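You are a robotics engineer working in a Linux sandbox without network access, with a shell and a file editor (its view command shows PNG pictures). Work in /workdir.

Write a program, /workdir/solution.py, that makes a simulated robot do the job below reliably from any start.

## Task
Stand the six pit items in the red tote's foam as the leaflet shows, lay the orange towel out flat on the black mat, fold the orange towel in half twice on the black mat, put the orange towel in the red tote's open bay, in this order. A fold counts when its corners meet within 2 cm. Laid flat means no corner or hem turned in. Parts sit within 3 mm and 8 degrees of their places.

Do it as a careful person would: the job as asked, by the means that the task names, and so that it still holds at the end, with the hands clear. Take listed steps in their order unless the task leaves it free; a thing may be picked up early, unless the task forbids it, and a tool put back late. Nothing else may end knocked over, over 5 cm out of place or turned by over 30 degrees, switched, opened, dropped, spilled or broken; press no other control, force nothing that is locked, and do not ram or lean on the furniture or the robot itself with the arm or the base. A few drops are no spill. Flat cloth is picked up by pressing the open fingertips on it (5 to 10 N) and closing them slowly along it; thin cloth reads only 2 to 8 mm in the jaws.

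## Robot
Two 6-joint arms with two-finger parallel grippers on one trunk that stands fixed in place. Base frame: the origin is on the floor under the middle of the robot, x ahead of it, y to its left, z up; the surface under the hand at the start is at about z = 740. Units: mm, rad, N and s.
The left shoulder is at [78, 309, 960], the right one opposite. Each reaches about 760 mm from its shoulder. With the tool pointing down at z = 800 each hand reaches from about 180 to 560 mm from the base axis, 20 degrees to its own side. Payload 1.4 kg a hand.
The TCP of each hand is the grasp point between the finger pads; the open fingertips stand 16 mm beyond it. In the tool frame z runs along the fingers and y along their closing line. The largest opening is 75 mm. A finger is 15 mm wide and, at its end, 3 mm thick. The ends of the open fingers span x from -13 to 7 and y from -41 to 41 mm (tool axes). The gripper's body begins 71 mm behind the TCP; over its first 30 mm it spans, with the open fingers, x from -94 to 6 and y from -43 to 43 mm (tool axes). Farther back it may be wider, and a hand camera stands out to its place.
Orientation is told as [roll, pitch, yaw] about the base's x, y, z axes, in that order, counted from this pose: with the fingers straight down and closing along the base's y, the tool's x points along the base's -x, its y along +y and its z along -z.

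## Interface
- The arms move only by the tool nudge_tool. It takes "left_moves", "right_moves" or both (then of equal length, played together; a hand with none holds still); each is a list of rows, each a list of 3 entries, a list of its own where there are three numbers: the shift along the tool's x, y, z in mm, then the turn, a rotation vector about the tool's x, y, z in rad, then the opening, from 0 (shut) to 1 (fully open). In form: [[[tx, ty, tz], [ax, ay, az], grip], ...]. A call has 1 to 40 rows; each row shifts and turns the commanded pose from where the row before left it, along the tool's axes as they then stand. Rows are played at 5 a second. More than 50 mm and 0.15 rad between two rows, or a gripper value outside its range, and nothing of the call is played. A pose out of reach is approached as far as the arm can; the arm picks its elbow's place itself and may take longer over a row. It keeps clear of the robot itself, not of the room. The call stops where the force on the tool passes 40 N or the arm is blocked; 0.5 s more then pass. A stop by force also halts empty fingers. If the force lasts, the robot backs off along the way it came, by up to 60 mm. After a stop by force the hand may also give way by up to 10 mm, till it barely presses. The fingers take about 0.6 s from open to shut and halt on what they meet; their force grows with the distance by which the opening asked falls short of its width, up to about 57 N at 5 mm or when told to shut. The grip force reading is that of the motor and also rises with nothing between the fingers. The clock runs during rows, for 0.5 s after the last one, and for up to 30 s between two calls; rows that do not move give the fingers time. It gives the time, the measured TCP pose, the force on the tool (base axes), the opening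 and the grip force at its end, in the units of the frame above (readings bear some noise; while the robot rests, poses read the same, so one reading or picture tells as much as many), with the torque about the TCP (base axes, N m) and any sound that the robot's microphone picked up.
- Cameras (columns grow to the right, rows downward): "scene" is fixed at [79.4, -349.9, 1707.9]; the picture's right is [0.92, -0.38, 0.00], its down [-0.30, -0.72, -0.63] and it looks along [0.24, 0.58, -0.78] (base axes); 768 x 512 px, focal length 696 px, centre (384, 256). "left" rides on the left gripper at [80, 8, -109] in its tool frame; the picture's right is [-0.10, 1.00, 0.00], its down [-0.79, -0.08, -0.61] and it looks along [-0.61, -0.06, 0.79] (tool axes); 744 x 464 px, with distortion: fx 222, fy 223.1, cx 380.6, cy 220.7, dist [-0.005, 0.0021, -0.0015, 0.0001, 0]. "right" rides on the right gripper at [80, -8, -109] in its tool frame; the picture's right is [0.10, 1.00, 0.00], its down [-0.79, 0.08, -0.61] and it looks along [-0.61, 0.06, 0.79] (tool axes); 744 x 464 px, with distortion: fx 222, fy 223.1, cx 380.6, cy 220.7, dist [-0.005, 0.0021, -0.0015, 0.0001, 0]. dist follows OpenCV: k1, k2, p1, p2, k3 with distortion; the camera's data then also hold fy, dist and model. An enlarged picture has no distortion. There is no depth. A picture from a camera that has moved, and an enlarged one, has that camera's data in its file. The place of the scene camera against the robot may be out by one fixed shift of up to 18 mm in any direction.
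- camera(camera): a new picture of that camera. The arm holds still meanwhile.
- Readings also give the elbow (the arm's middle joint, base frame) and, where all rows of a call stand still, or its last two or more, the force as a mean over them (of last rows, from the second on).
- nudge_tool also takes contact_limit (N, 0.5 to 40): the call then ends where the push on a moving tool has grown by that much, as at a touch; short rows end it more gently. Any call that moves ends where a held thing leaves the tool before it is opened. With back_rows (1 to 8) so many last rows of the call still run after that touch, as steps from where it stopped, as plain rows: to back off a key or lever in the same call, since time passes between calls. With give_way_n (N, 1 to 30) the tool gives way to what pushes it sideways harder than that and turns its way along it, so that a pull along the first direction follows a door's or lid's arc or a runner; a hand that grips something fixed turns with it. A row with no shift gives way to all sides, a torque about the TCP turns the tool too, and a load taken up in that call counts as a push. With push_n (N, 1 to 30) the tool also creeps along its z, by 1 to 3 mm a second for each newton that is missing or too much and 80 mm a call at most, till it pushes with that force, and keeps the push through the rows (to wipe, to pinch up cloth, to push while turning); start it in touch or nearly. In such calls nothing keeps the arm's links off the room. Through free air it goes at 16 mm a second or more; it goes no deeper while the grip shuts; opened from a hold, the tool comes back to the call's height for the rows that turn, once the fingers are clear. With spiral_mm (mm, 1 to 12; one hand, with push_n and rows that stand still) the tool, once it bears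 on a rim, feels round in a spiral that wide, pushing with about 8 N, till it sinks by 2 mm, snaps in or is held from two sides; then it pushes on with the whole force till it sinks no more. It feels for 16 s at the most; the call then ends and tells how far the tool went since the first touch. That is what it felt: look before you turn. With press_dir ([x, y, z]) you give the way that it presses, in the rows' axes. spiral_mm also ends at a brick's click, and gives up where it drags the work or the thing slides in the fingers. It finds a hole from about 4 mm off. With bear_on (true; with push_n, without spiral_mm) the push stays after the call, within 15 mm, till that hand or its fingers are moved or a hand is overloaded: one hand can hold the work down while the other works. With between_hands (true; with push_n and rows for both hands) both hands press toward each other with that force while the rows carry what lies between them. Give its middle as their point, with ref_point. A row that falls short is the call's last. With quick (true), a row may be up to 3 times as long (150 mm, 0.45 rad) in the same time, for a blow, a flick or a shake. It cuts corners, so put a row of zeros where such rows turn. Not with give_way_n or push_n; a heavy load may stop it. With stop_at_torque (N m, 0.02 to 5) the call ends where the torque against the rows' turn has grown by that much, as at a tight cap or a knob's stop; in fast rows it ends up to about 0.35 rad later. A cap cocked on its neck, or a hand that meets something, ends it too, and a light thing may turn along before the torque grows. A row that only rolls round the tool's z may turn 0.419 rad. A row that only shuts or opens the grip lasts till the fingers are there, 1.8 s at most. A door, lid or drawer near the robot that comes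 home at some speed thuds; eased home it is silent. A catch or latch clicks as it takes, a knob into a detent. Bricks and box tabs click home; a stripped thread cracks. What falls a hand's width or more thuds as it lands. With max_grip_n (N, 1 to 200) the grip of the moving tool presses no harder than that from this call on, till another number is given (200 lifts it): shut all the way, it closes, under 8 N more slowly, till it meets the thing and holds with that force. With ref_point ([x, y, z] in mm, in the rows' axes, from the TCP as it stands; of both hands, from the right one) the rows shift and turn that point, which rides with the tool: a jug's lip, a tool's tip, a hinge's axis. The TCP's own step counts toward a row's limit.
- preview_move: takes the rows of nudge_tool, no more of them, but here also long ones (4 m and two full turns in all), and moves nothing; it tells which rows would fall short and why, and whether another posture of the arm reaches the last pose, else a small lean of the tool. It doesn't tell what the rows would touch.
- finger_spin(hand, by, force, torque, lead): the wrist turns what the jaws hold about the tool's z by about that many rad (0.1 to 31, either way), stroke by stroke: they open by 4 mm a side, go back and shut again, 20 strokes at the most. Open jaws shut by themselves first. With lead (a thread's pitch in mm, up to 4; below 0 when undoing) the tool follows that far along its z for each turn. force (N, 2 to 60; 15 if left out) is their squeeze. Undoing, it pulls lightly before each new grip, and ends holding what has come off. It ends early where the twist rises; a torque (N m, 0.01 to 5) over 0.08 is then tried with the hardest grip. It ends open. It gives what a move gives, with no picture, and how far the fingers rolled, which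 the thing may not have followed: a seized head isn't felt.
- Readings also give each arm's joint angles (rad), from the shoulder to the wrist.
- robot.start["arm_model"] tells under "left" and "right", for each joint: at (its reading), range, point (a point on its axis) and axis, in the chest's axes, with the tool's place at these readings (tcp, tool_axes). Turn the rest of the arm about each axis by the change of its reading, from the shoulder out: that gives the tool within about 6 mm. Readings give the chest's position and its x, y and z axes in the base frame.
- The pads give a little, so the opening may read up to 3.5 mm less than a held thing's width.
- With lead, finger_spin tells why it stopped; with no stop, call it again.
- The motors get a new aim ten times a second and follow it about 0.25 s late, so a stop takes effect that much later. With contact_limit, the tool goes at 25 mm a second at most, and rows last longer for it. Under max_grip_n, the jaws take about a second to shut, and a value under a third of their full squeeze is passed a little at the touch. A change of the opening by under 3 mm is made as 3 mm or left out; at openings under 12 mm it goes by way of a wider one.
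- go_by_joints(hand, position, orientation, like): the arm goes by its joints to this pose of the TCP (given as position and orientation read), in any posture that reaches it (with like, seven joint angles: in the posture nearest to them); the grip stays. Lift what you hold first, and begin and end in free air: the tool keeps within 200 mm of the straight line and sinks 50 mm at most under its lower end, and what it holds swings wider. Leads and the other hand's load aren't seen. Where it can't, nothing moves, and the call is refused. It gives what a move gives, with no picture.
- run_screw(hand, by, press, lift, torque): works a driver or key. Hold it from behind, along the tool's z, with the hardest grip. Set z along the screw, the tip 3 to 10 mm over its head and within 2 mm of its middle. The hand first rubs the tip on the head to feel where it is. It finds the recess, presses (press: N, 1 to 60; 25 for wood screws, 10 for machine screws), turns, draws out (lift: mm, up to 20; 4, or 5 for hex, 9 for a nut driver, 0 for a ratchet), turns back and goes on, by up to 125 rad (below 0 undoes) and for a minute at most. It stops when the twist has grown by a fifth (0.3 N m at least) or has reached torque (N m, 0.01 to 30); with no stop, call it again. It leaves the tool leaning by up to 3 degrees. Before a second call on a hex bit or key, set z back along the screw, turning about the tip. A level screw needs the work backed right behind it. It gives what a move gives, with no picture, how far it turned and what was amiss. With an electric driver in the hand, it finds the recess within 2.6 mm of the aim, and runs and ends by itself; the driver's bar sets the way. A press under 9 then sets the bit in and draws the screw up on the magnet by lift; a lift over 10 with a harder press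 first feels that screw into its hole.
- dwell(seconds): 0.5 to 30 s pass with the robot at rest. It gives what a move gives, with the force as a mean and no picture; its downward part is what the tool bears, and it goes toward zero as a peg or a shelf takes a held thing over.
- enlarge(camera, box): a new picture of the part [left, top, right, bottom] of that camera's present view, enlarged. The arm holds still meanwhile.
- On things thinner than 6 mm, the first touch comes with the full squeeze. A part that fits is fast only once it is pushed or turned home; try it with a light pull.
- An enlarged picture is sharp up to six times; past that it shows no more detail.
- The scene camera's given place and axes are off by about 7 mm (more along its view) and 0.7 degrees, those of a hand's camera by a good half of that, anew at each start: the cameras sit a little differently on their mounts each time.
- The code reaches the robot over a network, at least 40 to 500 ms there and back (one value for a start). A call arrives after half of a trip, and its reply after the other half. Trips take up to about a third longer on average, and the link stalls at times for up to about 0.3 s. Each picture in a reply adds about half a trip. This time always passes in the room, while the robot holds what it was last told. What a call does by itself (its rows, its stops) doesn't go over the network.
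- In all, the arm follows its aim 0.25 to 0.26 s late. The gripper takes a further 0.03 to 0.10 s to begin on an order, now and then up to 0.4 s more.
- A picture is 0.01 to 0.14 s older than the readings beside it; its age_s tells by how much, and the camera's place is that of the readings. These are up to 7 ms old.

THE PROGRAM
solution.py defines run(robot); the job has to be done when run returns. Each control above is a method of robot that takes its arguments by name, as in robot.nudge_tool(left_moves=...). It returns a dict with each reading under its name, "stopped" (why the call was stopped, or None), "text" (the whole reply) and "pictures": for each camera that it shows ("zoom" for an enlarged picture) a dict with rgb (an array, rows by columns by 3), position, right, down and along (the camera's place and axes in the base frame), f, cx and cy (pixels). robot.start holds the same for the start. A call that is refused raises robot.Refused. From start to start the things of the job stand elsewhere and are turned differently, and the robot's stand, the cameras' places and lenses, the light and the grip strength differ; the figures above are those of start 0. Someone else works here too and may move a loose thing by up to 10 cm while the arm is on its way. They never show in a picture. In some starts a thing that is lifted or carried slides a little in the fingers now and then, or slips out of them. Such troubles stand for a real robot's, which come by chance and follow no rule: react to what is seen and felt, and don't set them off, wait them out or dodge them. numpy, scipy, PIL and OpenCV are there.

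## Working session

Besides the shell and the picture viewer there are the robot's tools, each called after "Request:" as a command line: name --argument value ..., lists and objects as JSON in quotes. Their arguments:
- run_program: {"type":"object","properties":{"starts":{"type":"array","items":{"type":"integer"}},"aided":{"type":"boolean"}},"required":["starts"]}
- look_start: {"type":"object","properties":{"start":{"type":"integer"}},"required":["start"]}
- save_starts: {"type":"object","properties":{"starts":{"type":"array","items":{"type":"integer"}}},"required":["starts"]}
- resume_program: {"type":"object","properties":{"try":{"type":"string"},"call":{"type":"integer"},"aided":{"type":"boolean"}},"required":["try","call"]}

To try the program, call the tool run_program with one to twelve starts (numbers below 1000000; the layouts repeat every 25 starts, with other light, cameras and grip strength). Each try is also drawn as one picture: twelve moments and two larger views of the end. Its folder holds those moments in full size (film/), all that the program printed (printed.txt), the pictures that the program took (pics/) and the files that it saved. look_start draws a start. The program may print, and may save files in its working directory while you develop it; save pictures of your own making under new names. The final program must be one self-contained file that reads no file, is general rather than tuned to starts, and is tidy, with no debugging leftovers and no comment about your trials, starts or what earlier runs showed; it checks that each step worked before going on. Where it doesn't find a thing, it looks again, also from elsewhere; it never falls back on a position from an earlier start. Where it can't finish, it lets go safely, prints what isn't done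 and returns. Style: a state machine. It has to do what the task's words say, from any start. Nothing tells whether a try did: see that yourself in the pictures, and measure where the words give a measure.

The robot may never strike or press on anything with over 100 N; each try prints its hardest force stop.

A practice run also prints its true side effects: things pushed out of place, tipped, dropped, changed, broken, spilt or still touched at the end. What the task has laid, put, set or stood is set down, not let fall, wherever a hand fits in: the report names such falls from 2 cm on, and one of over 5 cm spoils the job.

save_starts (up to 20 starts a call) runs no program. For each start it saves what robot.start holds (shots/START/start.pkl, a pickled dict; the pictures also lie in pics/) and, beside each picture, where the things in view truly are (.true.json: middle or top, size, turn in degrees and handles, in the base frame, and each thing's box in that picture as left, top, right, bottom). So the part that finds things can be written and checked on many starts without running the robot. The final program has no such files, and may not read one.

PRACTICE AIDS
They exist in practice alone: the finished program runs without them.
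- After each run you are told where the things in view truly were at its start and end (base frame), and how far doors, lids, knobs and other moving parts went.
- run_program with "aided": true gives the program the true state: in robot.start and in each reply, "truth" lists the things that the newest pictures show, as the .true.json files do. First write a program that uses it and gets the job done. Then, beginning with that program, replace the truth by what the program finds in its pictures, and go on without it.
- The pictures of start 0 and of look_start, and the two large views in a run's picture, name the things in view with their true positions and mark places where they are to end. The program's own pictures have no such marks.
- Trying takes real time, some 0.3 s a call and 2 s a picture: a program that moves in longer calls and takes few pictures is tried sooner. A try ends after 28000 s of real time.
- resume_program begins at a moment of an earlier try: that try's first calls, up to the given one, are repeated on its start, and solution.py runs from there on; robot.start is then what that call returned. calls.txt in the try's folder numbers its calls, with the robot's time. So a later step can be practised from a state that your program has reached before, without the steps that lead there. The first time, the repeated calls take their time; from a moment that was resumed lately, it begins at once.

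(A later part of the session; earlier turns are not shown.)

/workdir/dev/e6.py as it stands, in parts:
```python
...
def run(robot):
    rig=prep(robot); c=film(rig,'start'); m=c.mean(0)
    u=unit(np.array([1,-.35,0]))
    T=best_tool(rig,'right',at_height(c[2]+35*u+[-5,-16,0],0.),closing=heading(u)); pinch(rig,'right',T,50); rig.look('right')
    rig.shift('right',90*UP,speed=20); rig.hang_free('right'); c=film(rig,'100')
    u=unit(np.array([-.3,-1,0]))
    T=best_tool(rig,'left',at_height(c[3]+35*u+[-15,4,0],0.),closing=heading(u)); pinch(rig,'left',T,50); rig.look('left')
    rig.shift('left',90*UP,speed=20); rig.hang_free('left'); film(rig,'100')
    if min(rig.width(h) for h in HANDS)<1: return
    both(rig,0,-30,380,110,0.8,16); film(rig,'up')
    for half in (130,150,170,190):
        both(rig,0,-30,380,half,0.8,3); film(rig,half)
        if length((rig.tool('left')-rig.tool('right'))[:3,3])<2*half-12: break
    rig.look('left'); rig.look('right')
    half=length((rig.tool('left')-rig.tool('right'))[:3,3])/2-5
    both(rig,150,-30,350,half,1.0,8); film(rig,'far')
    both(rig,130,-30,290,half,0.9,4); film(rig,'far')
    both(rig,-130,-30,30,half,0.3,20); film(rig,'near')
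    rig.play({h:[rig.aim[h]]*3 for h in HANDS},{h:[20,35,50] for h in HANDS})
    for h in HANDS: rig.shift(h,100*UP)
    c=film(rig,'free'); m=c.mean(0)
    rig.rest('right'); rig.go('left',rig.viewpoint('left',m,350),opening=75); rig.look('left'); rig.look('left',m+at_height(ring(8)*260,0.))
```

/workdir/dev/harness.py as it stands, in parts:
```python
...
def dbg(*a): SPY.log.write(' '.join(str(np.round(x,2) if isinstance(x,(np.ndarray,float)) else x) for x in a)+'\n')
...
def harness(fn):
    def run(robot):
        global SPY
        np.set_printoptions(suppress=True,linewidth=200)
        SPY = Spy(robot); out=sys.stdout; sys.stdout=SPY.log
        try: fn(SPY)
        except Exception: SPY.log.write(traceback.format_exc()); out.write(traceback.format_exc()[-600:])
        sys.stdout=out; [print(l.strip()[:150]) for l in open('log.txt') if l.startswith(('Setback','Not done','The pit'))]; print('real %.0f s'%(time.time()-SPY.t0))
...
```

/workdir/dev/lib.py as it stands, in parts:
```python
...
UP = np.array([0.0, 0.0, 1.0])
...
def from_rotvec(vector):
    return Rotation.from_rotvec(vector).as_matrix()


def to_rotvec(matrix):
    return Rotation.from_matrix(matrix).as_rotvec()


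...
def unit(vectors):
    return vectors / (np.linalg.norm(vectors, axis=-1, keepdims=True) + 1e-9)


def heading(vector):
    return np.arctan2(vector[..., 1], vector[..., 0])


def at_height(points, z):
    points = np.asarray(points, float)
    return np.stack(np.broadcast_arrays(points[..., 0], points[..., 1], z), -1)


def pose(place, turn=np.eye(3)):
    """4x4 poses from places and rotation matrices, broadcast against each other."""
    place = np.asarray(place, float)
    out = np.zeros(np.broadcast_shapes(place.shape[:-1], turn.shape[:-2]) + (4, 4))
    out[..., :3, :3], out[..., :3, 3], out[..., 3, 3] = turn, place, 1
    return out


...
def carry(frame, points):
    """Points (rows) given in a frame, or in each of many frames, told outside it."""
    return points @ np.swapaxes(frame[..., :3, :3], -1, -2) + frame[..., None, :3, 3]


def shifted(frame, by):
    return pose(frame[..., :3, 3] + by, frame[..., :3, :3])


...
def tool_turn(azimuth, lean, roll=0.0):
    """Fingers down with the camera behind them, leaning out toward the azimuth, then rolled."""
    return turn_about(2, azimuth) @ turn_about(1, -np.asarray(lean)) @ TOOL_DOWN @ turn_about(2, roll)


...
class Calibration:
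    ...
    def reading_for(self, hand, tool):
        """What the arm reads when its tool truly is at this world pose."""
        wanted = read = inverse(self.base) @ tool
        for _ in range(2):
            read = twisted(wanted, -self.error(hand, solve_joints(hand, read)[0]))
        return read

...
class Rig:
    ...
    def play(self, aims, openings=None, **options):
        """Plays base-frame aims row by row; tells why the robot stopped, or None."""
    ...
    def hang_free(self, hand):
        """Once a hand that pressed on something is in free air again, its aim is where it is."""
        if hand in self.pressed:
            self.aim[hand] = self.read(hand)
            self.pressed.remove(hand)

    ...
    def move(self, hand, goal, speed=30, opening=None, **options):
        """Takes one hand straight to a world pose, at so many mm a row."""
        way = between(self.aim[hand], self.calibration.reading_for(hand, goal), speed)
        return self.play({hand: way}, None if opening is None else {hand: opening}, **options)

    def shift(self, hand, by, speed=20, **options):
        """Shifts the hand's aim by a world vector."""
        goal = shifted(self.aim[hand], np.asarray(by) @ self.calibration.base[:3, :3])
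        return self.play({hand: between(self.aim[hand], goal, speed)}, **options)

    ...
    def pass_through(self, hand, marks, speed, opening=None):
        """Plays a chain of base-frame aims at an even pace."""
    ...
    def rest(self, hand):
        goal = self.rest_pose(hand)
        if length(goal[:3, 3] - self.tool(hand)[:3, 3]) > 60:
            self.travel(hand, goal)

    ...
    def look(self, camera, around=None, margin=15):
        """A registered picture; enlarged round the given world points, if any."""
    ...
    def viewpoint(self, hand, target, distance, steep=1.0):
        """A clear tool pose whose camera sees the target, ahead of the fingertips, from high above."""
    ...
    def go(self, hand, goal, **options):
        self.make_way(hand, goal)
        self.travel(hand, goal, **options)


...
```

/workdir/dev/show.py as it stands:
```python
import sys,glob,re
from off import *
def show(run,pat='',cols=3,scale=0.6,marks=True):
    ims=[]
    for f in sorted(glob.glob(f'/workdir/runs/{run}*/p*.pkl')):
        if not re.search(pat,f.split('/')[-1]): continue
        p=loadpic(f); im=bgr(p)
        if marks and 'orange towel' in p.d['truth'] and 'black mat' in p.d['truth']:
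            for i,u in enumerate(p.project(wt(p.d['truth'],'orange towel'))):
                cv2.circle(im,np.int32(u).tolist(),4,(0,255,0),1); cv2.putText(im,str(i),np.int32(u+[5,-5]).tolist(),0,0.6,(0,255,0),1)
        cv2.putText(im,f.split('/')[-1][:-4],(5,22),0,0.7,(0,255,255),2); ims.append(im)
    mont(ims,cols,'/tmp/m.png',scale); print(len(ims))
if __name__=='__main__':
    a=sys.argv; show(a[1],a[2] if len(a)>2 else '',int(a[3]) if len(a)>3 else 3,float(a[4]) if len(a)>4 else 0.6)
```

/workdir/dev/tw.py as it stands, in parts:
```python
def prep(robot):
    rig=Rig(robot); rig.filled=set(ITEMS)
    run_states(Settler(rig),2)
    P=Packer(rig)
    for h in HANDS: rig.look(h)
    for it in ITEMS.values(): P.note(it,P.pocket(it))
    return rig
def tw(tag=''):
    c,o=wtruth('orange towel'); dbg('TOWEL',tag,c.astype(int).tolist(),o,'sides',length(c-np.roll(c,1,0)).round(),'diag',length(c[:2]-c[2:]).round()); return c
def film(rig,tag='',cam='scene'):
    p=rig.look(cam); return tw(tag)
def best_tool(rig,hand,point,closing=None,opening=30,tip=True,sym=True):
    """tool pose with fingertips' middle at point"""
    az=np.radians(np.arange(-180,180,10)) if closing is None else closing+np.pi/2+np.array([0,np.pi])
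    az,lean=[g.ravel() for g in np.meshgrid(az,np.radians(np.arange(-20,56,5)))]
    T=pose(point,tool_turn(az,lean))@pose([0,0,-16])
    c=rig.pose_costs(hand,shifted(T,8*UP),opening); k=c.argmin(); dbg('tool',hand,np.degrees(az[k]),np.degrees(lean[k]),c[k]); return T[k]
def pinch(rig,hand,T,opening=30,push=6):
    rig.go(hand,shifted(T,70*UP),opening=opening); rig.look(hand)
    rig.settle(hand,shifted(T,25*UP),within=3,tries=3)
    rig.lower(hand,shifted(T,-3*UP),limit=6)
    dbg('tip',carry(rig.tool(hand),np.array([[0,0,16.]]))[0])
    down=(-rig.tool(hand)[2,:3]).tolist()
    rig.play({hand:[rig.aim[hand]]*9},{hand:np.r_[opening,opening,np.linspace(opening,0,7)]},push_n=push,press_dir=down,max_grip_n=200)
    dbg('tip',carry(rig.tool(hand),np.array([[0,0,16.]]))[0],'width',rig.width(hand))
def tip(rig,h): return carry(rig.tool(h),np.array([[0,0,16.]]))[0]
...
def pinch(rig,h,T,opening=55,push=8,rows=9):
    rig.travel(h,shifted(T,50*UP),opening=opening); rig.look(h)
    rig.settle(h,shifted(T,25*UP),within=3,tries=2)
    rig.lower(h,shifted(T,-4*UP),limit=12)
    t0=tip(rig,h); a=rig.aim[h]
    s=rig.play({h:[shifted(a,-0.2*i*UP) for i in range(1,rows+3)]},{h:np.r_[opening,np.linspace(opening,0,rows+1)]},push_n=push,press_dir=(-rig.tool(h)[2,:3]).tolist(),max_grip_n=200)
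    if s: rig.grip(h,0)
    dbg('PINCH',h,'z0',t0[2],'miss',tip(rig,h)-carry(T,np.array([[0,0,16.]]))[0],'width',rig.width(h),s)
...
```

View /tmp/m.png

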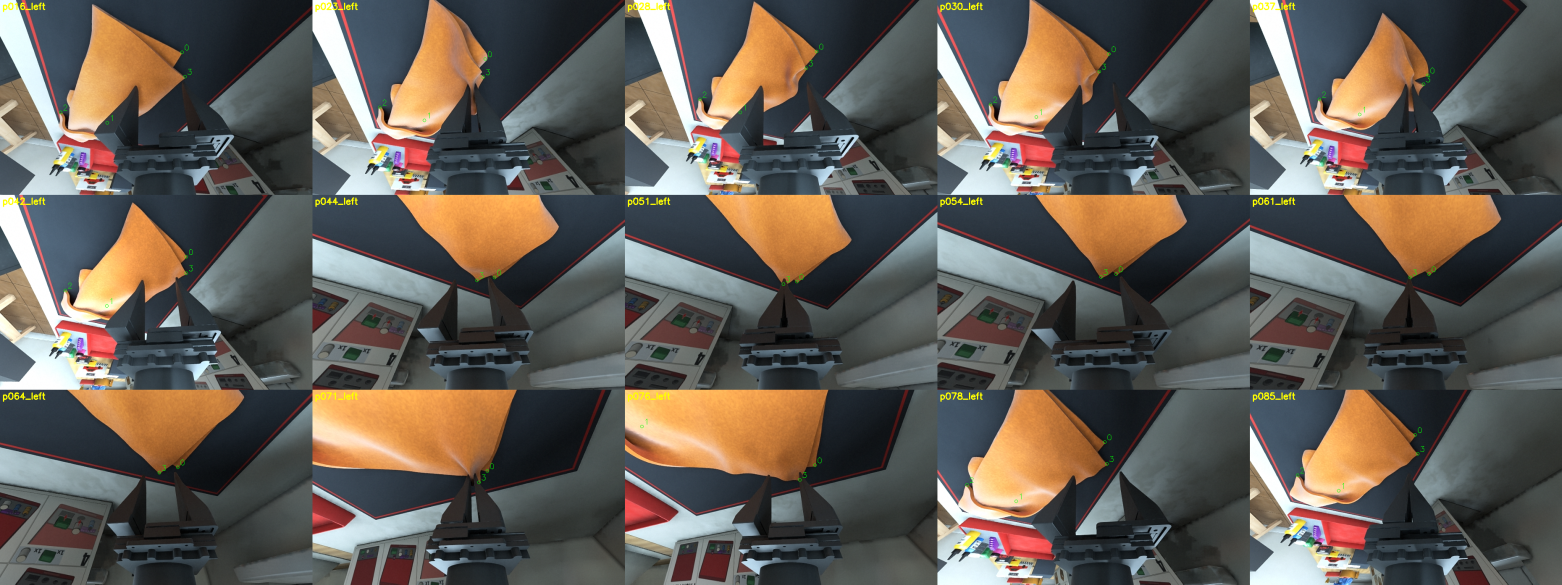

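```bash
cd /workdir; grep "\[9\]" runs/018_start2/log.txt | cut -c140-330; sed -i "s/^    u=unit(np.array(\[1,-.35,0\]))/    rig.rest('left'); u=unit(np.array([1,-.35,0]))/" dev/e6.py; sed -i 's/out.write(traceback.format_exc()\[-600:\])/out.write(traceback.format_exc()[-200:])/' dev/harness.py; python3 dev/build.py dev/tw.py dev/e6.py
cat > dev/L <<'E'
#!/bin/bash
grep -v "camera=\|fix \|^ *[~^]*$" /workdir/runs/$1*/log.txt | sed 's/press_dir=\[[^]]*\]//;s/nudge_tool//;s/the force on the tool changed.*/CONTACT/;s/; the commanded pose.*//;s/max_grip_n=[0-9]*//' | cut -c1-${2:-170}
E
chmod +x dev/L
```

```text
as the arm can: row 13 (row 13: the arm would meet the other arm; short by 37.0 mm and 0.105 rad)']
```

Request:
resume_program --try "015_start2" --call 273 --aided true

```text
start 2: the program ran to its end; ended at 622 s after 51 calls; force stops 0; side effects: none; picture: runs/019_start2/film.png
truly, at the start (base frame, mm): yellow oil bottle middle [331.0, 49.0, 781.0], turned -98.0 degrees; blue cleaner bottle middle [533.0, 77.0, 778.0], turned 140.0 degrees; clear wheel tube middle [435.0, 94.0, 766.0], turned -50.0 degrees; green battery tin middle [536.0, 157.0, 759.0], turned -40.0 degrees; purple step gauge middle [372.0, 60.0, 756.0], turned -88.0 degrees; pink grease pot middle [284.0, -58.0, 759.0], turned 54.0 degrees; orange towel middle [460.0, 268.0, 768.0], its own corners [[373.0, 310.0, 745.0], [477.0, 198.0, 745.0], [396.0, 250.0, 769.0], [551.0, 367.0, 746.0]], 22% lying open; black mat top [435.0, 160.0, 742.0], turned -90.0 degrees; red tote's open bay top [471.0, -230.0, 744.0], turned -90.0 degrees; red tote middle [425.0, -230.0, 754.0], turned -90.0 degrees
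truly, at the end (base frame, mm): yellow oil bottle middle [303.0, -137.0, 793.0], turned -127.0 degrees; blue cleaner bottle middle [303.0, -187.0, 790.0], turned 108.0 degrees; clear wheel tube middle [302.0, -241.0, 778.0], turned -66.0 degrees; green battery tin middle [303.0, -307.0, 771.0], turned 90.0 degrees; purple step gauge middle [345.0, -194.0, 768.0], turned -90.0 degrees; pink grease pot middle [344.0, -288.0, 771.0], turned 54.0 degrees; orange towel middle [404.0, 135.0, 746.0], its own corners [[511.0, 344.0, 745.0], [544.0, -53.0, 745.0], [286.0, 24.0, 746.0], [238.0, 303.0, 743.0]], 89% lying open; black mat top [435.0, 160.0, 742.0], turned -90.0 degrees; red tote's open bay top [469.0, -229.0, 744.0], turned -90.0 degrees; black motor box middle [340.0, -470.0, 758.0], turned 7.0 degrees; yellow wheel box middle [348.0, -545.0, 755.0], turned -4.0 degrees; red tote middle [423.0, -229.0, 754.0], turned -90.0 degrees; shipping label middle [508.0, -505.0, 815.0], turned -90.0 degrees; white shell box middle [395.0, -630.0, 774.0], turned 0.0 degrees; label feeder middle [546.0, -505.0, 777.0], turned -90.0 degrees
real 292 s
```

```bash
cd /workdir/dev; ./L 019;  python3 show.py 019 'p01[0-9]|p0[2-9]' 4 0.5
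```

```text
TOWEL start [[43, 107, 5], [-39, -132, 3], [-148, -138, 3], [70, 75, 5]] 0.38 sides [ 42. 253. 109. 305.] diag [311. 234.]
  [9]  lx9 p[210.1, 384.9, 999.3] F[2.8, -0.2, 2.4] w75.0 g0.0  t=540.9 real=3.2  
tool right 70.71 0.0 0.03
  [10]  rx15 p[305.8, -7.2, 796.3] F[0.9, 0.5, 0.1] w49.7 g0.1  t=544.9 real=4.2  
  [12]  rx3 p[316.3, -7.8, 783.1] F[-1.3, 0.0, 1.0] w49.7 g0.0  t=547.5 real=6.1  
  [13]  rx2 p[316.5, -8.7, 779.4] F[1.4, 2.5, 0.5] w49.7 g0.0  t=549.0 real=5.2  
  [14]  rx6 p[316.2, -8.3, 771.2] F[-3.8, -0.6, 11.1] w49.5 g0.0 contact_limit=12 t=551.3 real=7.2  
  [15]  rx11 p[326.0, -12.3, 770.6] F[-0.9, -0.2, 9.5] w3.7 g51.8 push_n=8   t=556.0 real=17.3  
PINCH right z0 16.84 miss [11.44 -1.12 16.5 ] width 3.7 None
  [17]  rx5 p[320.3, -17.0, 829.2] F[0.4, 0.8, -1.4] w3.5 g51.8  t=558.8 real=8.4  
TOWEL 100 [[41, 106, 5], [-38, -132, 3], [-114, -141, 57], [69, 75, 5]] 0.36 sides [ 42. 251.  94. 288.] diag [296. 233.]
tool left -16.7 0.0 0.01
  [19]  lx11 p[478.9, 200.9, 815.4] F[-3.7, 1.1, 0.3] w49.9 g0.1  t=563.1 real=11.8  
  [21]  lx5 p[485.5, 202.5, 785.0] F[-5.5, 1.1, 0.2] w49.9 g0.1  t=566.0 real=7.4  
  [22]  lx2 p[483.1, 202.6, 780.0] F[0.1, 0.3, -0.1] w49.9 g0.1  t=567.5 real=4.6  
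  [23]  lx6 p[484.4, 202.9, 763.7] F[-0.2, -0.2, 3.7] w49.9 g0.5 contact_limit=12 t=569.8 real=7.6  
  [24]  lx11 p[484.3, 200.9, 760.9] F[-0.5, -0.5, 10.2] w4.2 g52.2 push_n=8   t=575.7 real=20.0  
PINCH left z0 6.79 miss [ 2.93 -2.72  4.  ] width 4.2 None
  [26]  lx5 p[477.5, 202.6, 814.2] F[-1.7, 0.7, -1.9] w4.2 g51.7  t=578.6 real=7.7  
TOWEL 100 [[39, 117, 5], [-37, -130, 3], [-113, -141, 59], [52, 49, 40]] 0.34 sides [ 78. 258.  95. 252.] diag [304. 203.]
  [28]  lx16 p[437.6, 235.5, 1119.5] F[0.9, -0.5, -0.9] w4.0 g51.9 rx16 p[432.3, 13.0, 1104.9] F[2.9, 0.5, 0.3] w3.3 g52.1  t=584.0 real=14.8  ['right hand out of reach, 
apart 222.37
TOWEL up [[-28, 159, 132], [-3, -190, 114], [28, -124, 367], [28, 84, 359]] 0.23 sides [246. 350. 263. 208.] diag [372. 369.]
  [30]  lx3 p[438.4, 255.2, 1122.5] F[1.5, -0.6, 0.6] w4.0 g51.9 rx3 p[433.8, -2.6, 1092.2] F[-2.1, -1.6, -2.8] w3.3 g51.6  t=586.4 real=5.9  
apart 258.72
TOWEL 130 [[-42, 173, 134], [-15, -192, 100], [29, -139, 353], [29, 103, 362]] 0.24 sides [249. 368. 262. 242.] diag [388. 397.]
  [32]  lx3 p[438.0, 273.3, 1125.7] F[0.5, -1.0, -0.5] w4.0 g52.2 rx3 p[440.4, -19.1, 1110.7] F[1.4, 2.0, 0.4] w3.3 g52.0  t=589.1 real=6.5  
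apart 293.0
TOWEL 150 [[-29, 162, 129], [-14, -200, 119], [32, -154, 378], [28, 122, 366]] 0.17 sides [247. 362. 267. 276.] diag [407. 408.]
  [34]  lx3 p[438.3, 283.0, 1125.8] F[2.0, -3.5, 0.9] w4.0 g52.4 rx3 p[439.8, -24.3, 1114.3] F[3.3, 7.3, 3.7] w3.5 g52.1  t=591.7 real=5.6  
apart 308.27
TOWEL 170 [[-31, 163, 128], [-14, -199, 123], [27, -156, 385], [29, 129, 365]] 0.15 sides [247. 362. 269. 286.] diag [414. 410.]
  [38]  lx8 p[583.0, 272.6, 1099.9] F[-5.4, -0.1, -2.3] w4.0 g52.1 rx8 p[568.5, -21.1, 1102.4] F[-2.7, -0.8, -1.5] w3.3 g51.5  t=597.0 real=10.1  ["right hand out of reac
apart 295.55
TOWEL far [[113, 140, 96], [133, -217, 117], [160, -155, 378], [177, 121, 345]] 0.16 sides [258. 358. 270. 278.] diag [411. 410.]
  [40]  lx4 p[568.8, 271.7, 1034.5] F[-2.2, -0.3, -2.0] w4.0 g52.0 rx4 p[573.3, -20.0, 1015.6] F[-2.8, -0.3, -2.1] w3.3 g52.0  t=599.9 real=8.7  
apart 292.22
TOWEL far [[100, 159, 34], [121, -204, 27], [163, -157, 288], [162, 121, 276]] 0.16 sides [253. 364. 269. 278.] diag [410. 411.]
  [42]  lx20 p[316.8, 276.5, 780.1] F[0.3, -0.6, 1.2] w4.0 g51.5 rx20 p[322.3, -16.3, 769.5] F[1.0, 0.8, 3.3] w3.3 g52.5  t=605.9 real=18.7  
apart 288.18
TOWEL near [[76, 183, 3], [109, -213, 3], [-85, -158, 29], [-97, 125, 13]] 0.75 sides [183. 397. 203. 284.] diag [378. 396.]
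  [44]  lx3 p[311.1, 279.4, 777.1] F[-2.0, 1.2, 0.9] w49.9 g0.0 rx3 p[314.6, -25.9, 762.3] F[-1.2, -1.9, 2.7] w50.6 g0.1  t=609.1 real=9.2  
  [45]  lx6 p[307.0, 280.4, 873.6] F[0.0, 0.3, -2.7] w49.9 g0.1  t=611.3 real=8.1  
  [46]  rx6 p[310.5, -29.5, 852.5] F[-0.2, -2.0, -2.5] w50.6 g0.1  t=613.6 real=6.9  
TOWEL free [[76, 184, 3], [109, -213, 3], [-149, -136, 4], [-197, 143, 1]] 0.89 sides [276. 398. 269. 283.] diag [391. 469.]
  [48]  rx11 p[204.8, -378.8, 995.9] F[1.4, -0.6, 0.9] w50.6 g0.0  t=617.7 real=3.6  
  [49]  lx6 p[376.5, 157.3, 974.3] F[-3.9, 2.1, -1.3] w75.0 g0.0  t=620.1 real=2.8  
18
```

View /tmp/m.png

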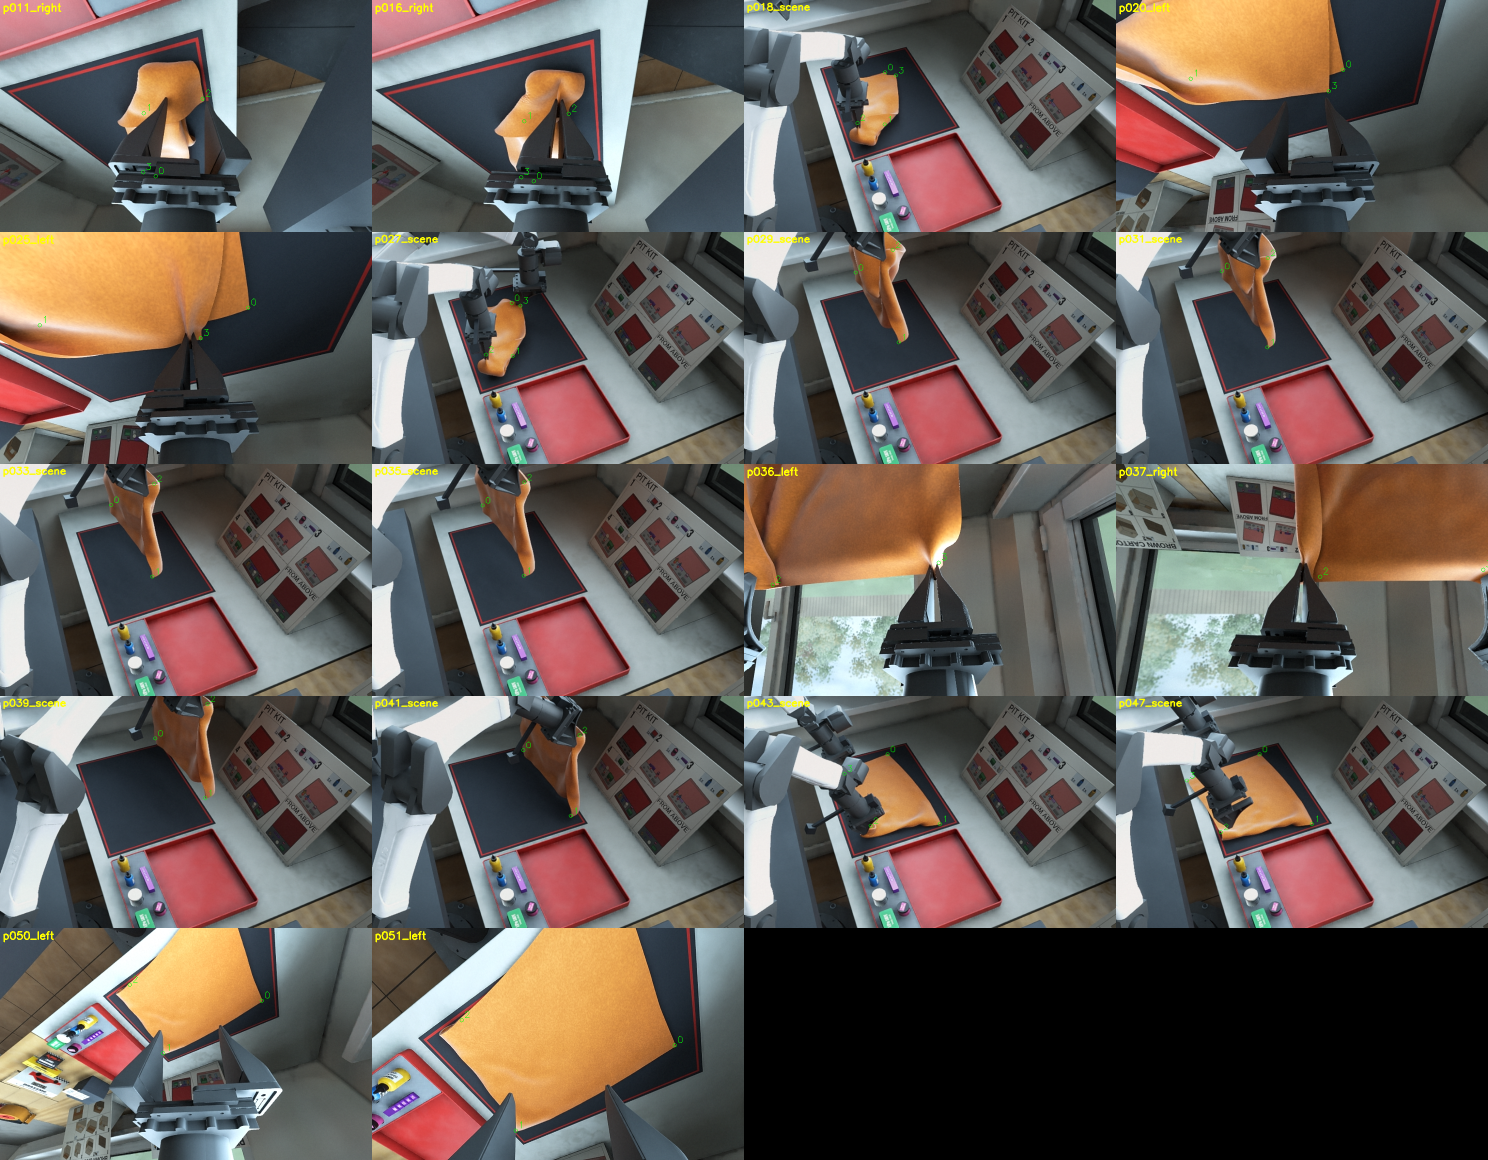

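```bash
cd /workdir
tail -1 runs/019_start2/calls.txt; cd dev; cat >> tw.py <<'E'
def top(rig,h='left',tag=''):
    rig.go(h,rig.viewpoint(h,np.array([-20,-20.,0]),420),opening=0); rig.look(h); return tw(tag)
def tool_at(rig,h,p,az,lean): return pose(p,tool_turn(az,lean))@pose([0,0,-16])
def arc(rig,h,T,p1,height,endz=14,speed=18,R1=None):
    p0=carry(T,np.array([[0,0,16.]]))[0]; R1=T[:3,:3] if R1 is None else R1
    rig.shift(h,45*UP,speed=15); rig.hang_free(h); z0=tip(rig,h)[2]
    s=np.linspace(0,1,60)[1:]; u=(1-np.cos(np.pi*s))/2
    P=p0+u[:,None]*(p1-p0); P[:,2]=np.maximum(height*np.sin(np.pi*s)+endz*s,z0*(s<.5))
    R=from_rotvec(u[:,None]*to_rotvec(R1@T[:3,:3].T))@T[:3,:3]
    tools=pose(P,R)@pose([0,0,-16])
    rig.pass_through(h,np.array([rig.aim[h]]+[rig.calibration.reading_for(h,t) for t in tools[:30]]),speed); film(rig,'top')
    rig.pass_through(h,np.array([rig.aim[h]]+[rig.calibration.reading_for(h,t) for t in tools[30:]]),speed); dbg('tip',tip(rig,h),'for',p1); film(rig,'end')
def free(rig,h,o=50):
    rig.play({h:[shifted(rig.aim[h],z*UP) for z in (.3,.6,.9,1.2,15,40,70,100)]},{h:[o/3,2*o/3]+[o]*6})
E
cat > e8.py <<'E'
@harness
def run(robot):
    rig=prep(robot); rig.rest('left'); c=film(rig,'start')
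    h='right'
    T=best_tool(rig,h,at_height(c[2]+[12,-36,0],0.),closing=np.pi/2+.3); pinch(rig,h,T,45)
    arc(rig,h,T,np.array([-150,-225,0]),50,endz=25); free(rig,h); rig.rest(h); c=top(rig,tag='unfolded')
    h='left'
    m=(c[0]+c[1])/2; u=unit(c.mean(0)-m)
    T=best_tool(rig,h,at_height(m+30*u+[0,50,0],0.),closing=heading(u)+np.pi/2); pinch(rig,h,T,50)
    rig.shift(h,40*UP); rig.hang_free(h); rig.move(h,shifted(T,[35,20,12]),speed=8); free(rig,h); c=top(rig,tag='dragged')
    m=(c[0]+c[3])/2; m1=(c[1]+c[2])/2; u=unit(m1-m)
    T=best_tool(rig,h,at_height(m+35*u,0.),closing=heading(u)); pinch(rig,h,T,50)
    T1=best_tool(rig,h,at_height(m1-35*u,0.),closing=heading(u))
    arc(rig,h,T,m1-35*u,150,R1=T1[:3,:3]); free(rig,h); c=top(rig,tag='folded')
E
cd ..; python3 dev/build.py dev/tw.py dev/e8.py
```

```text
324 621.7 s enlarge
UNDEFINED rig in top
UNDEFINED h in top
UNDEFINED tag in top
```

Request:
resume_program --try "019_start2" --call 324 --aided true

```text
start 2: the program ran to its end; ended at 737 s after 49 calls; force stops 0; side effects: none; picture: runs/020_start2/film.png
truly, at the start (base frame, mm): yellow oil bottle middle [331.0, 49.0, 781.0], turned -98.0 degrees; blue cleaner bottle middle [533.0, 77.0, 778.0], turned 140.0 degrees; clear wheel tube middle [435.0, 94.0, 766.0], turned -50.0 degrees; green battery tin middle [536.0, 157.0, 759.0], turned -40.0 degrees; purple step gauge middle [372.0, 60.0, 756.0], turned -88.0 degrees; pink grease pot middle [284.0, -58.0, 759.0], turned 54.0 degrees; orange towel middle [460.0, 268.0, 768.0], its own corners [[373.0, 310.0, 745.0], [477.0, 198.0, 745.0], [396.0, 250.0, 769.0], [551.0, 367.0, 746.0]], 22% lying open; black mat top [435.0, 160.0, 742.0], turned -90.0 degrees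; red tote's open bay top [471.0, -230.0, 744.0], turned -90.0 degrees; red tote middle [425.0, -230.0, 754.0], turned -90.0 degrees
truly, at the end (base frame, mm): yellow oil bottle middle [303.0, -137.0, 793.0], turned -127.0 degrees; blue cleaner bottle middle [303.0, -187.0, 790.0], turned 108.0 degrees; clear wheel tube middle [302.0, -241.0, 778.0], turned -66.0 degrees; green battery tin middle [303.0, -307.0, 771.0], turned 90.0 degrees; purple step gauge middle [345.0, -194.0, 768.0], turned -90.0 degrees; pink grease pot middle [344.0, -288.0, 771.0], turned 54.0 degrees; orange towel middle [420.0, 32.0, 756.0], its own corners [[443.0, 69.0, 762.0], [545.0, -56.0, 745.0], [287.0, -29.0, 745.0], [372.0, 69.0, 755.0]], 37% lying open; black mat top [435.0, 160.0, 742.0], turned -90.0 degrees; red tote's open bay top [469.0, -229.0, 744.0], turned -90.0 degrees; black motor box middle [340.0, -470.0, 758.0], turned 7.0 degrees; yellow wheel box middle [348.0, -545.0, 755.0], turned -4.0 degrees; red tote middle [423.0, -229.0, 754.0], turned -90.0 degrees; shipping label middle [508.0, -505.0, 815.0], turned -90.0 degrees; white shell box middle [395.0, -630.0, 774.0], turned 0.0 degrees; label feeder middle [546.0, -505.0, 777.0], turned -90.0 degrees
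real 247 s
```

```bash
cd /workdir/dev; ./L 020 | grep -v "^  \[";  python3 show.py 020 'p01[0-9]|p0[2-9]' 4 0.5
```

```text
TOWEL start [[76, 184, 3], [109, -213, 3], [-149, -136, 4], [-197, 143, 1]] 0.89 sides [276. 398. 269. 283.] diag [391. 469.]
tool right 377.19 0.0 0.05
PINCH right z0 5.46 miss [-3.5  11.51  4.35] width 4.8 None
TOWEL top [[61, 160, 3], [85, -231, 3], [-150, -199, 45], [-212, 105, 1]] 0.85 sides [278. 392. 241. 313.] diag [419. 448.]
tip [-145.84 -219.11   35.1 ] for [-150 -225    0]
TOWEL end [[49, 145, 3], [77, -242, 1], [-154, -228, 16], [-222, 83, 0]] 0.86 sides [278. 388. 232. 319.] diag [425. 442.]
TOWEL unfolded [[49, 145, 3], [77, -242, 1], [-179, -214, 2], [-222, 83, 0]] 0.87 sides [278. 388. 258. 300.] diag [425. 442.]
tool left 3.69 0.0 0.04
PINCH left z0 4.3 miss [ 4.11 -2.11  2.81] width 4.0 None
TOWEL dragged [[92, 143, 3], [109, -216, 3], [-148, -190, 3], [-183, 104, 2]] 0.82 sides [278. 359. 258. 296.] diag [410. 433.]
tool left 4.55 0.0 0.02
PINCH left z0 3.65 miss [ 1.87 -0.8   2.97] width 4.2 None
tool left 4.55 0.0 0.07
TOWEL top [[-32, 10, 97], [110, -216, 3], [-148, -189, 3], [-16, 2, 80]] 0.47 sides [ 25. 283. 259. 245.] diag [249. 263.]
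tip [ -12.05 -169.1    27.57] for [ -22.28 -168.11    2.95]
TOWEL end [[8, -93, 21], [110, -216, 3], [-148, -189, 3], [-61, -93, 14]] 0.36 sides [ 69. 161. 259. 130.] diag [184. 211.]
TOWEL folded [[8, -91, 20], [110, -216, 3], [-148, -189, 3], [-63, -91, 13]] 0.37 sides [ 71. 162. 259. 130.] diag [185. 214.]
10
```

```bash
cd /workdir; ls; ls src dev runs; wc -l src/*.py
```

```text
dev
pics
runs
shots
solution.py
src
start0
dev:
L
__pycache__
base.py
build.py
bundle0.py
e1.py
e2.py
e3.py
e4.py
e5.py
e6.py
e7.py
e8.py
e_.py
ed.py
errm.py
fing.py
full.py
geo0.py
harness.py
kin0.py
lib.py
mont.py
off.py
plot.py
room.py
show.py
summ.py
t1.py
t_coarse.py
t_col.py
t_find.py
t_item.py
t_plan.py
t_shape.py
t_shape2.py
trk.pkl
trk0.py
trk2.pkl
tw.py

runs:
002_start1
004_start1
005_start1
005_start26
006_start1
007_start1
008_start1
008_start2
008_start26
009_start6
010_start1
010_start4
011_start4
011_start6
012_start4
012_start6
013_start4
013_start6
014_start12
014_start13
014_start2
014_start20
015_start2
016_start2
017_start2
018_start2
019_start2
020_start2

src:
00_head.py
10_arm.py
20_picture.py
25_station.py
30_rig.py
35_finding.py
40_items.py
90_main.py
   19 src/00_head.py
  169 src/10_arm.py
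  177 src/20_picture.py
  289 src/25_station.py
  437 src/30_rig.py
  207 src/35_finding.py
  403 src/40_items.py
   62 src/90_main.py
 1763 total
```

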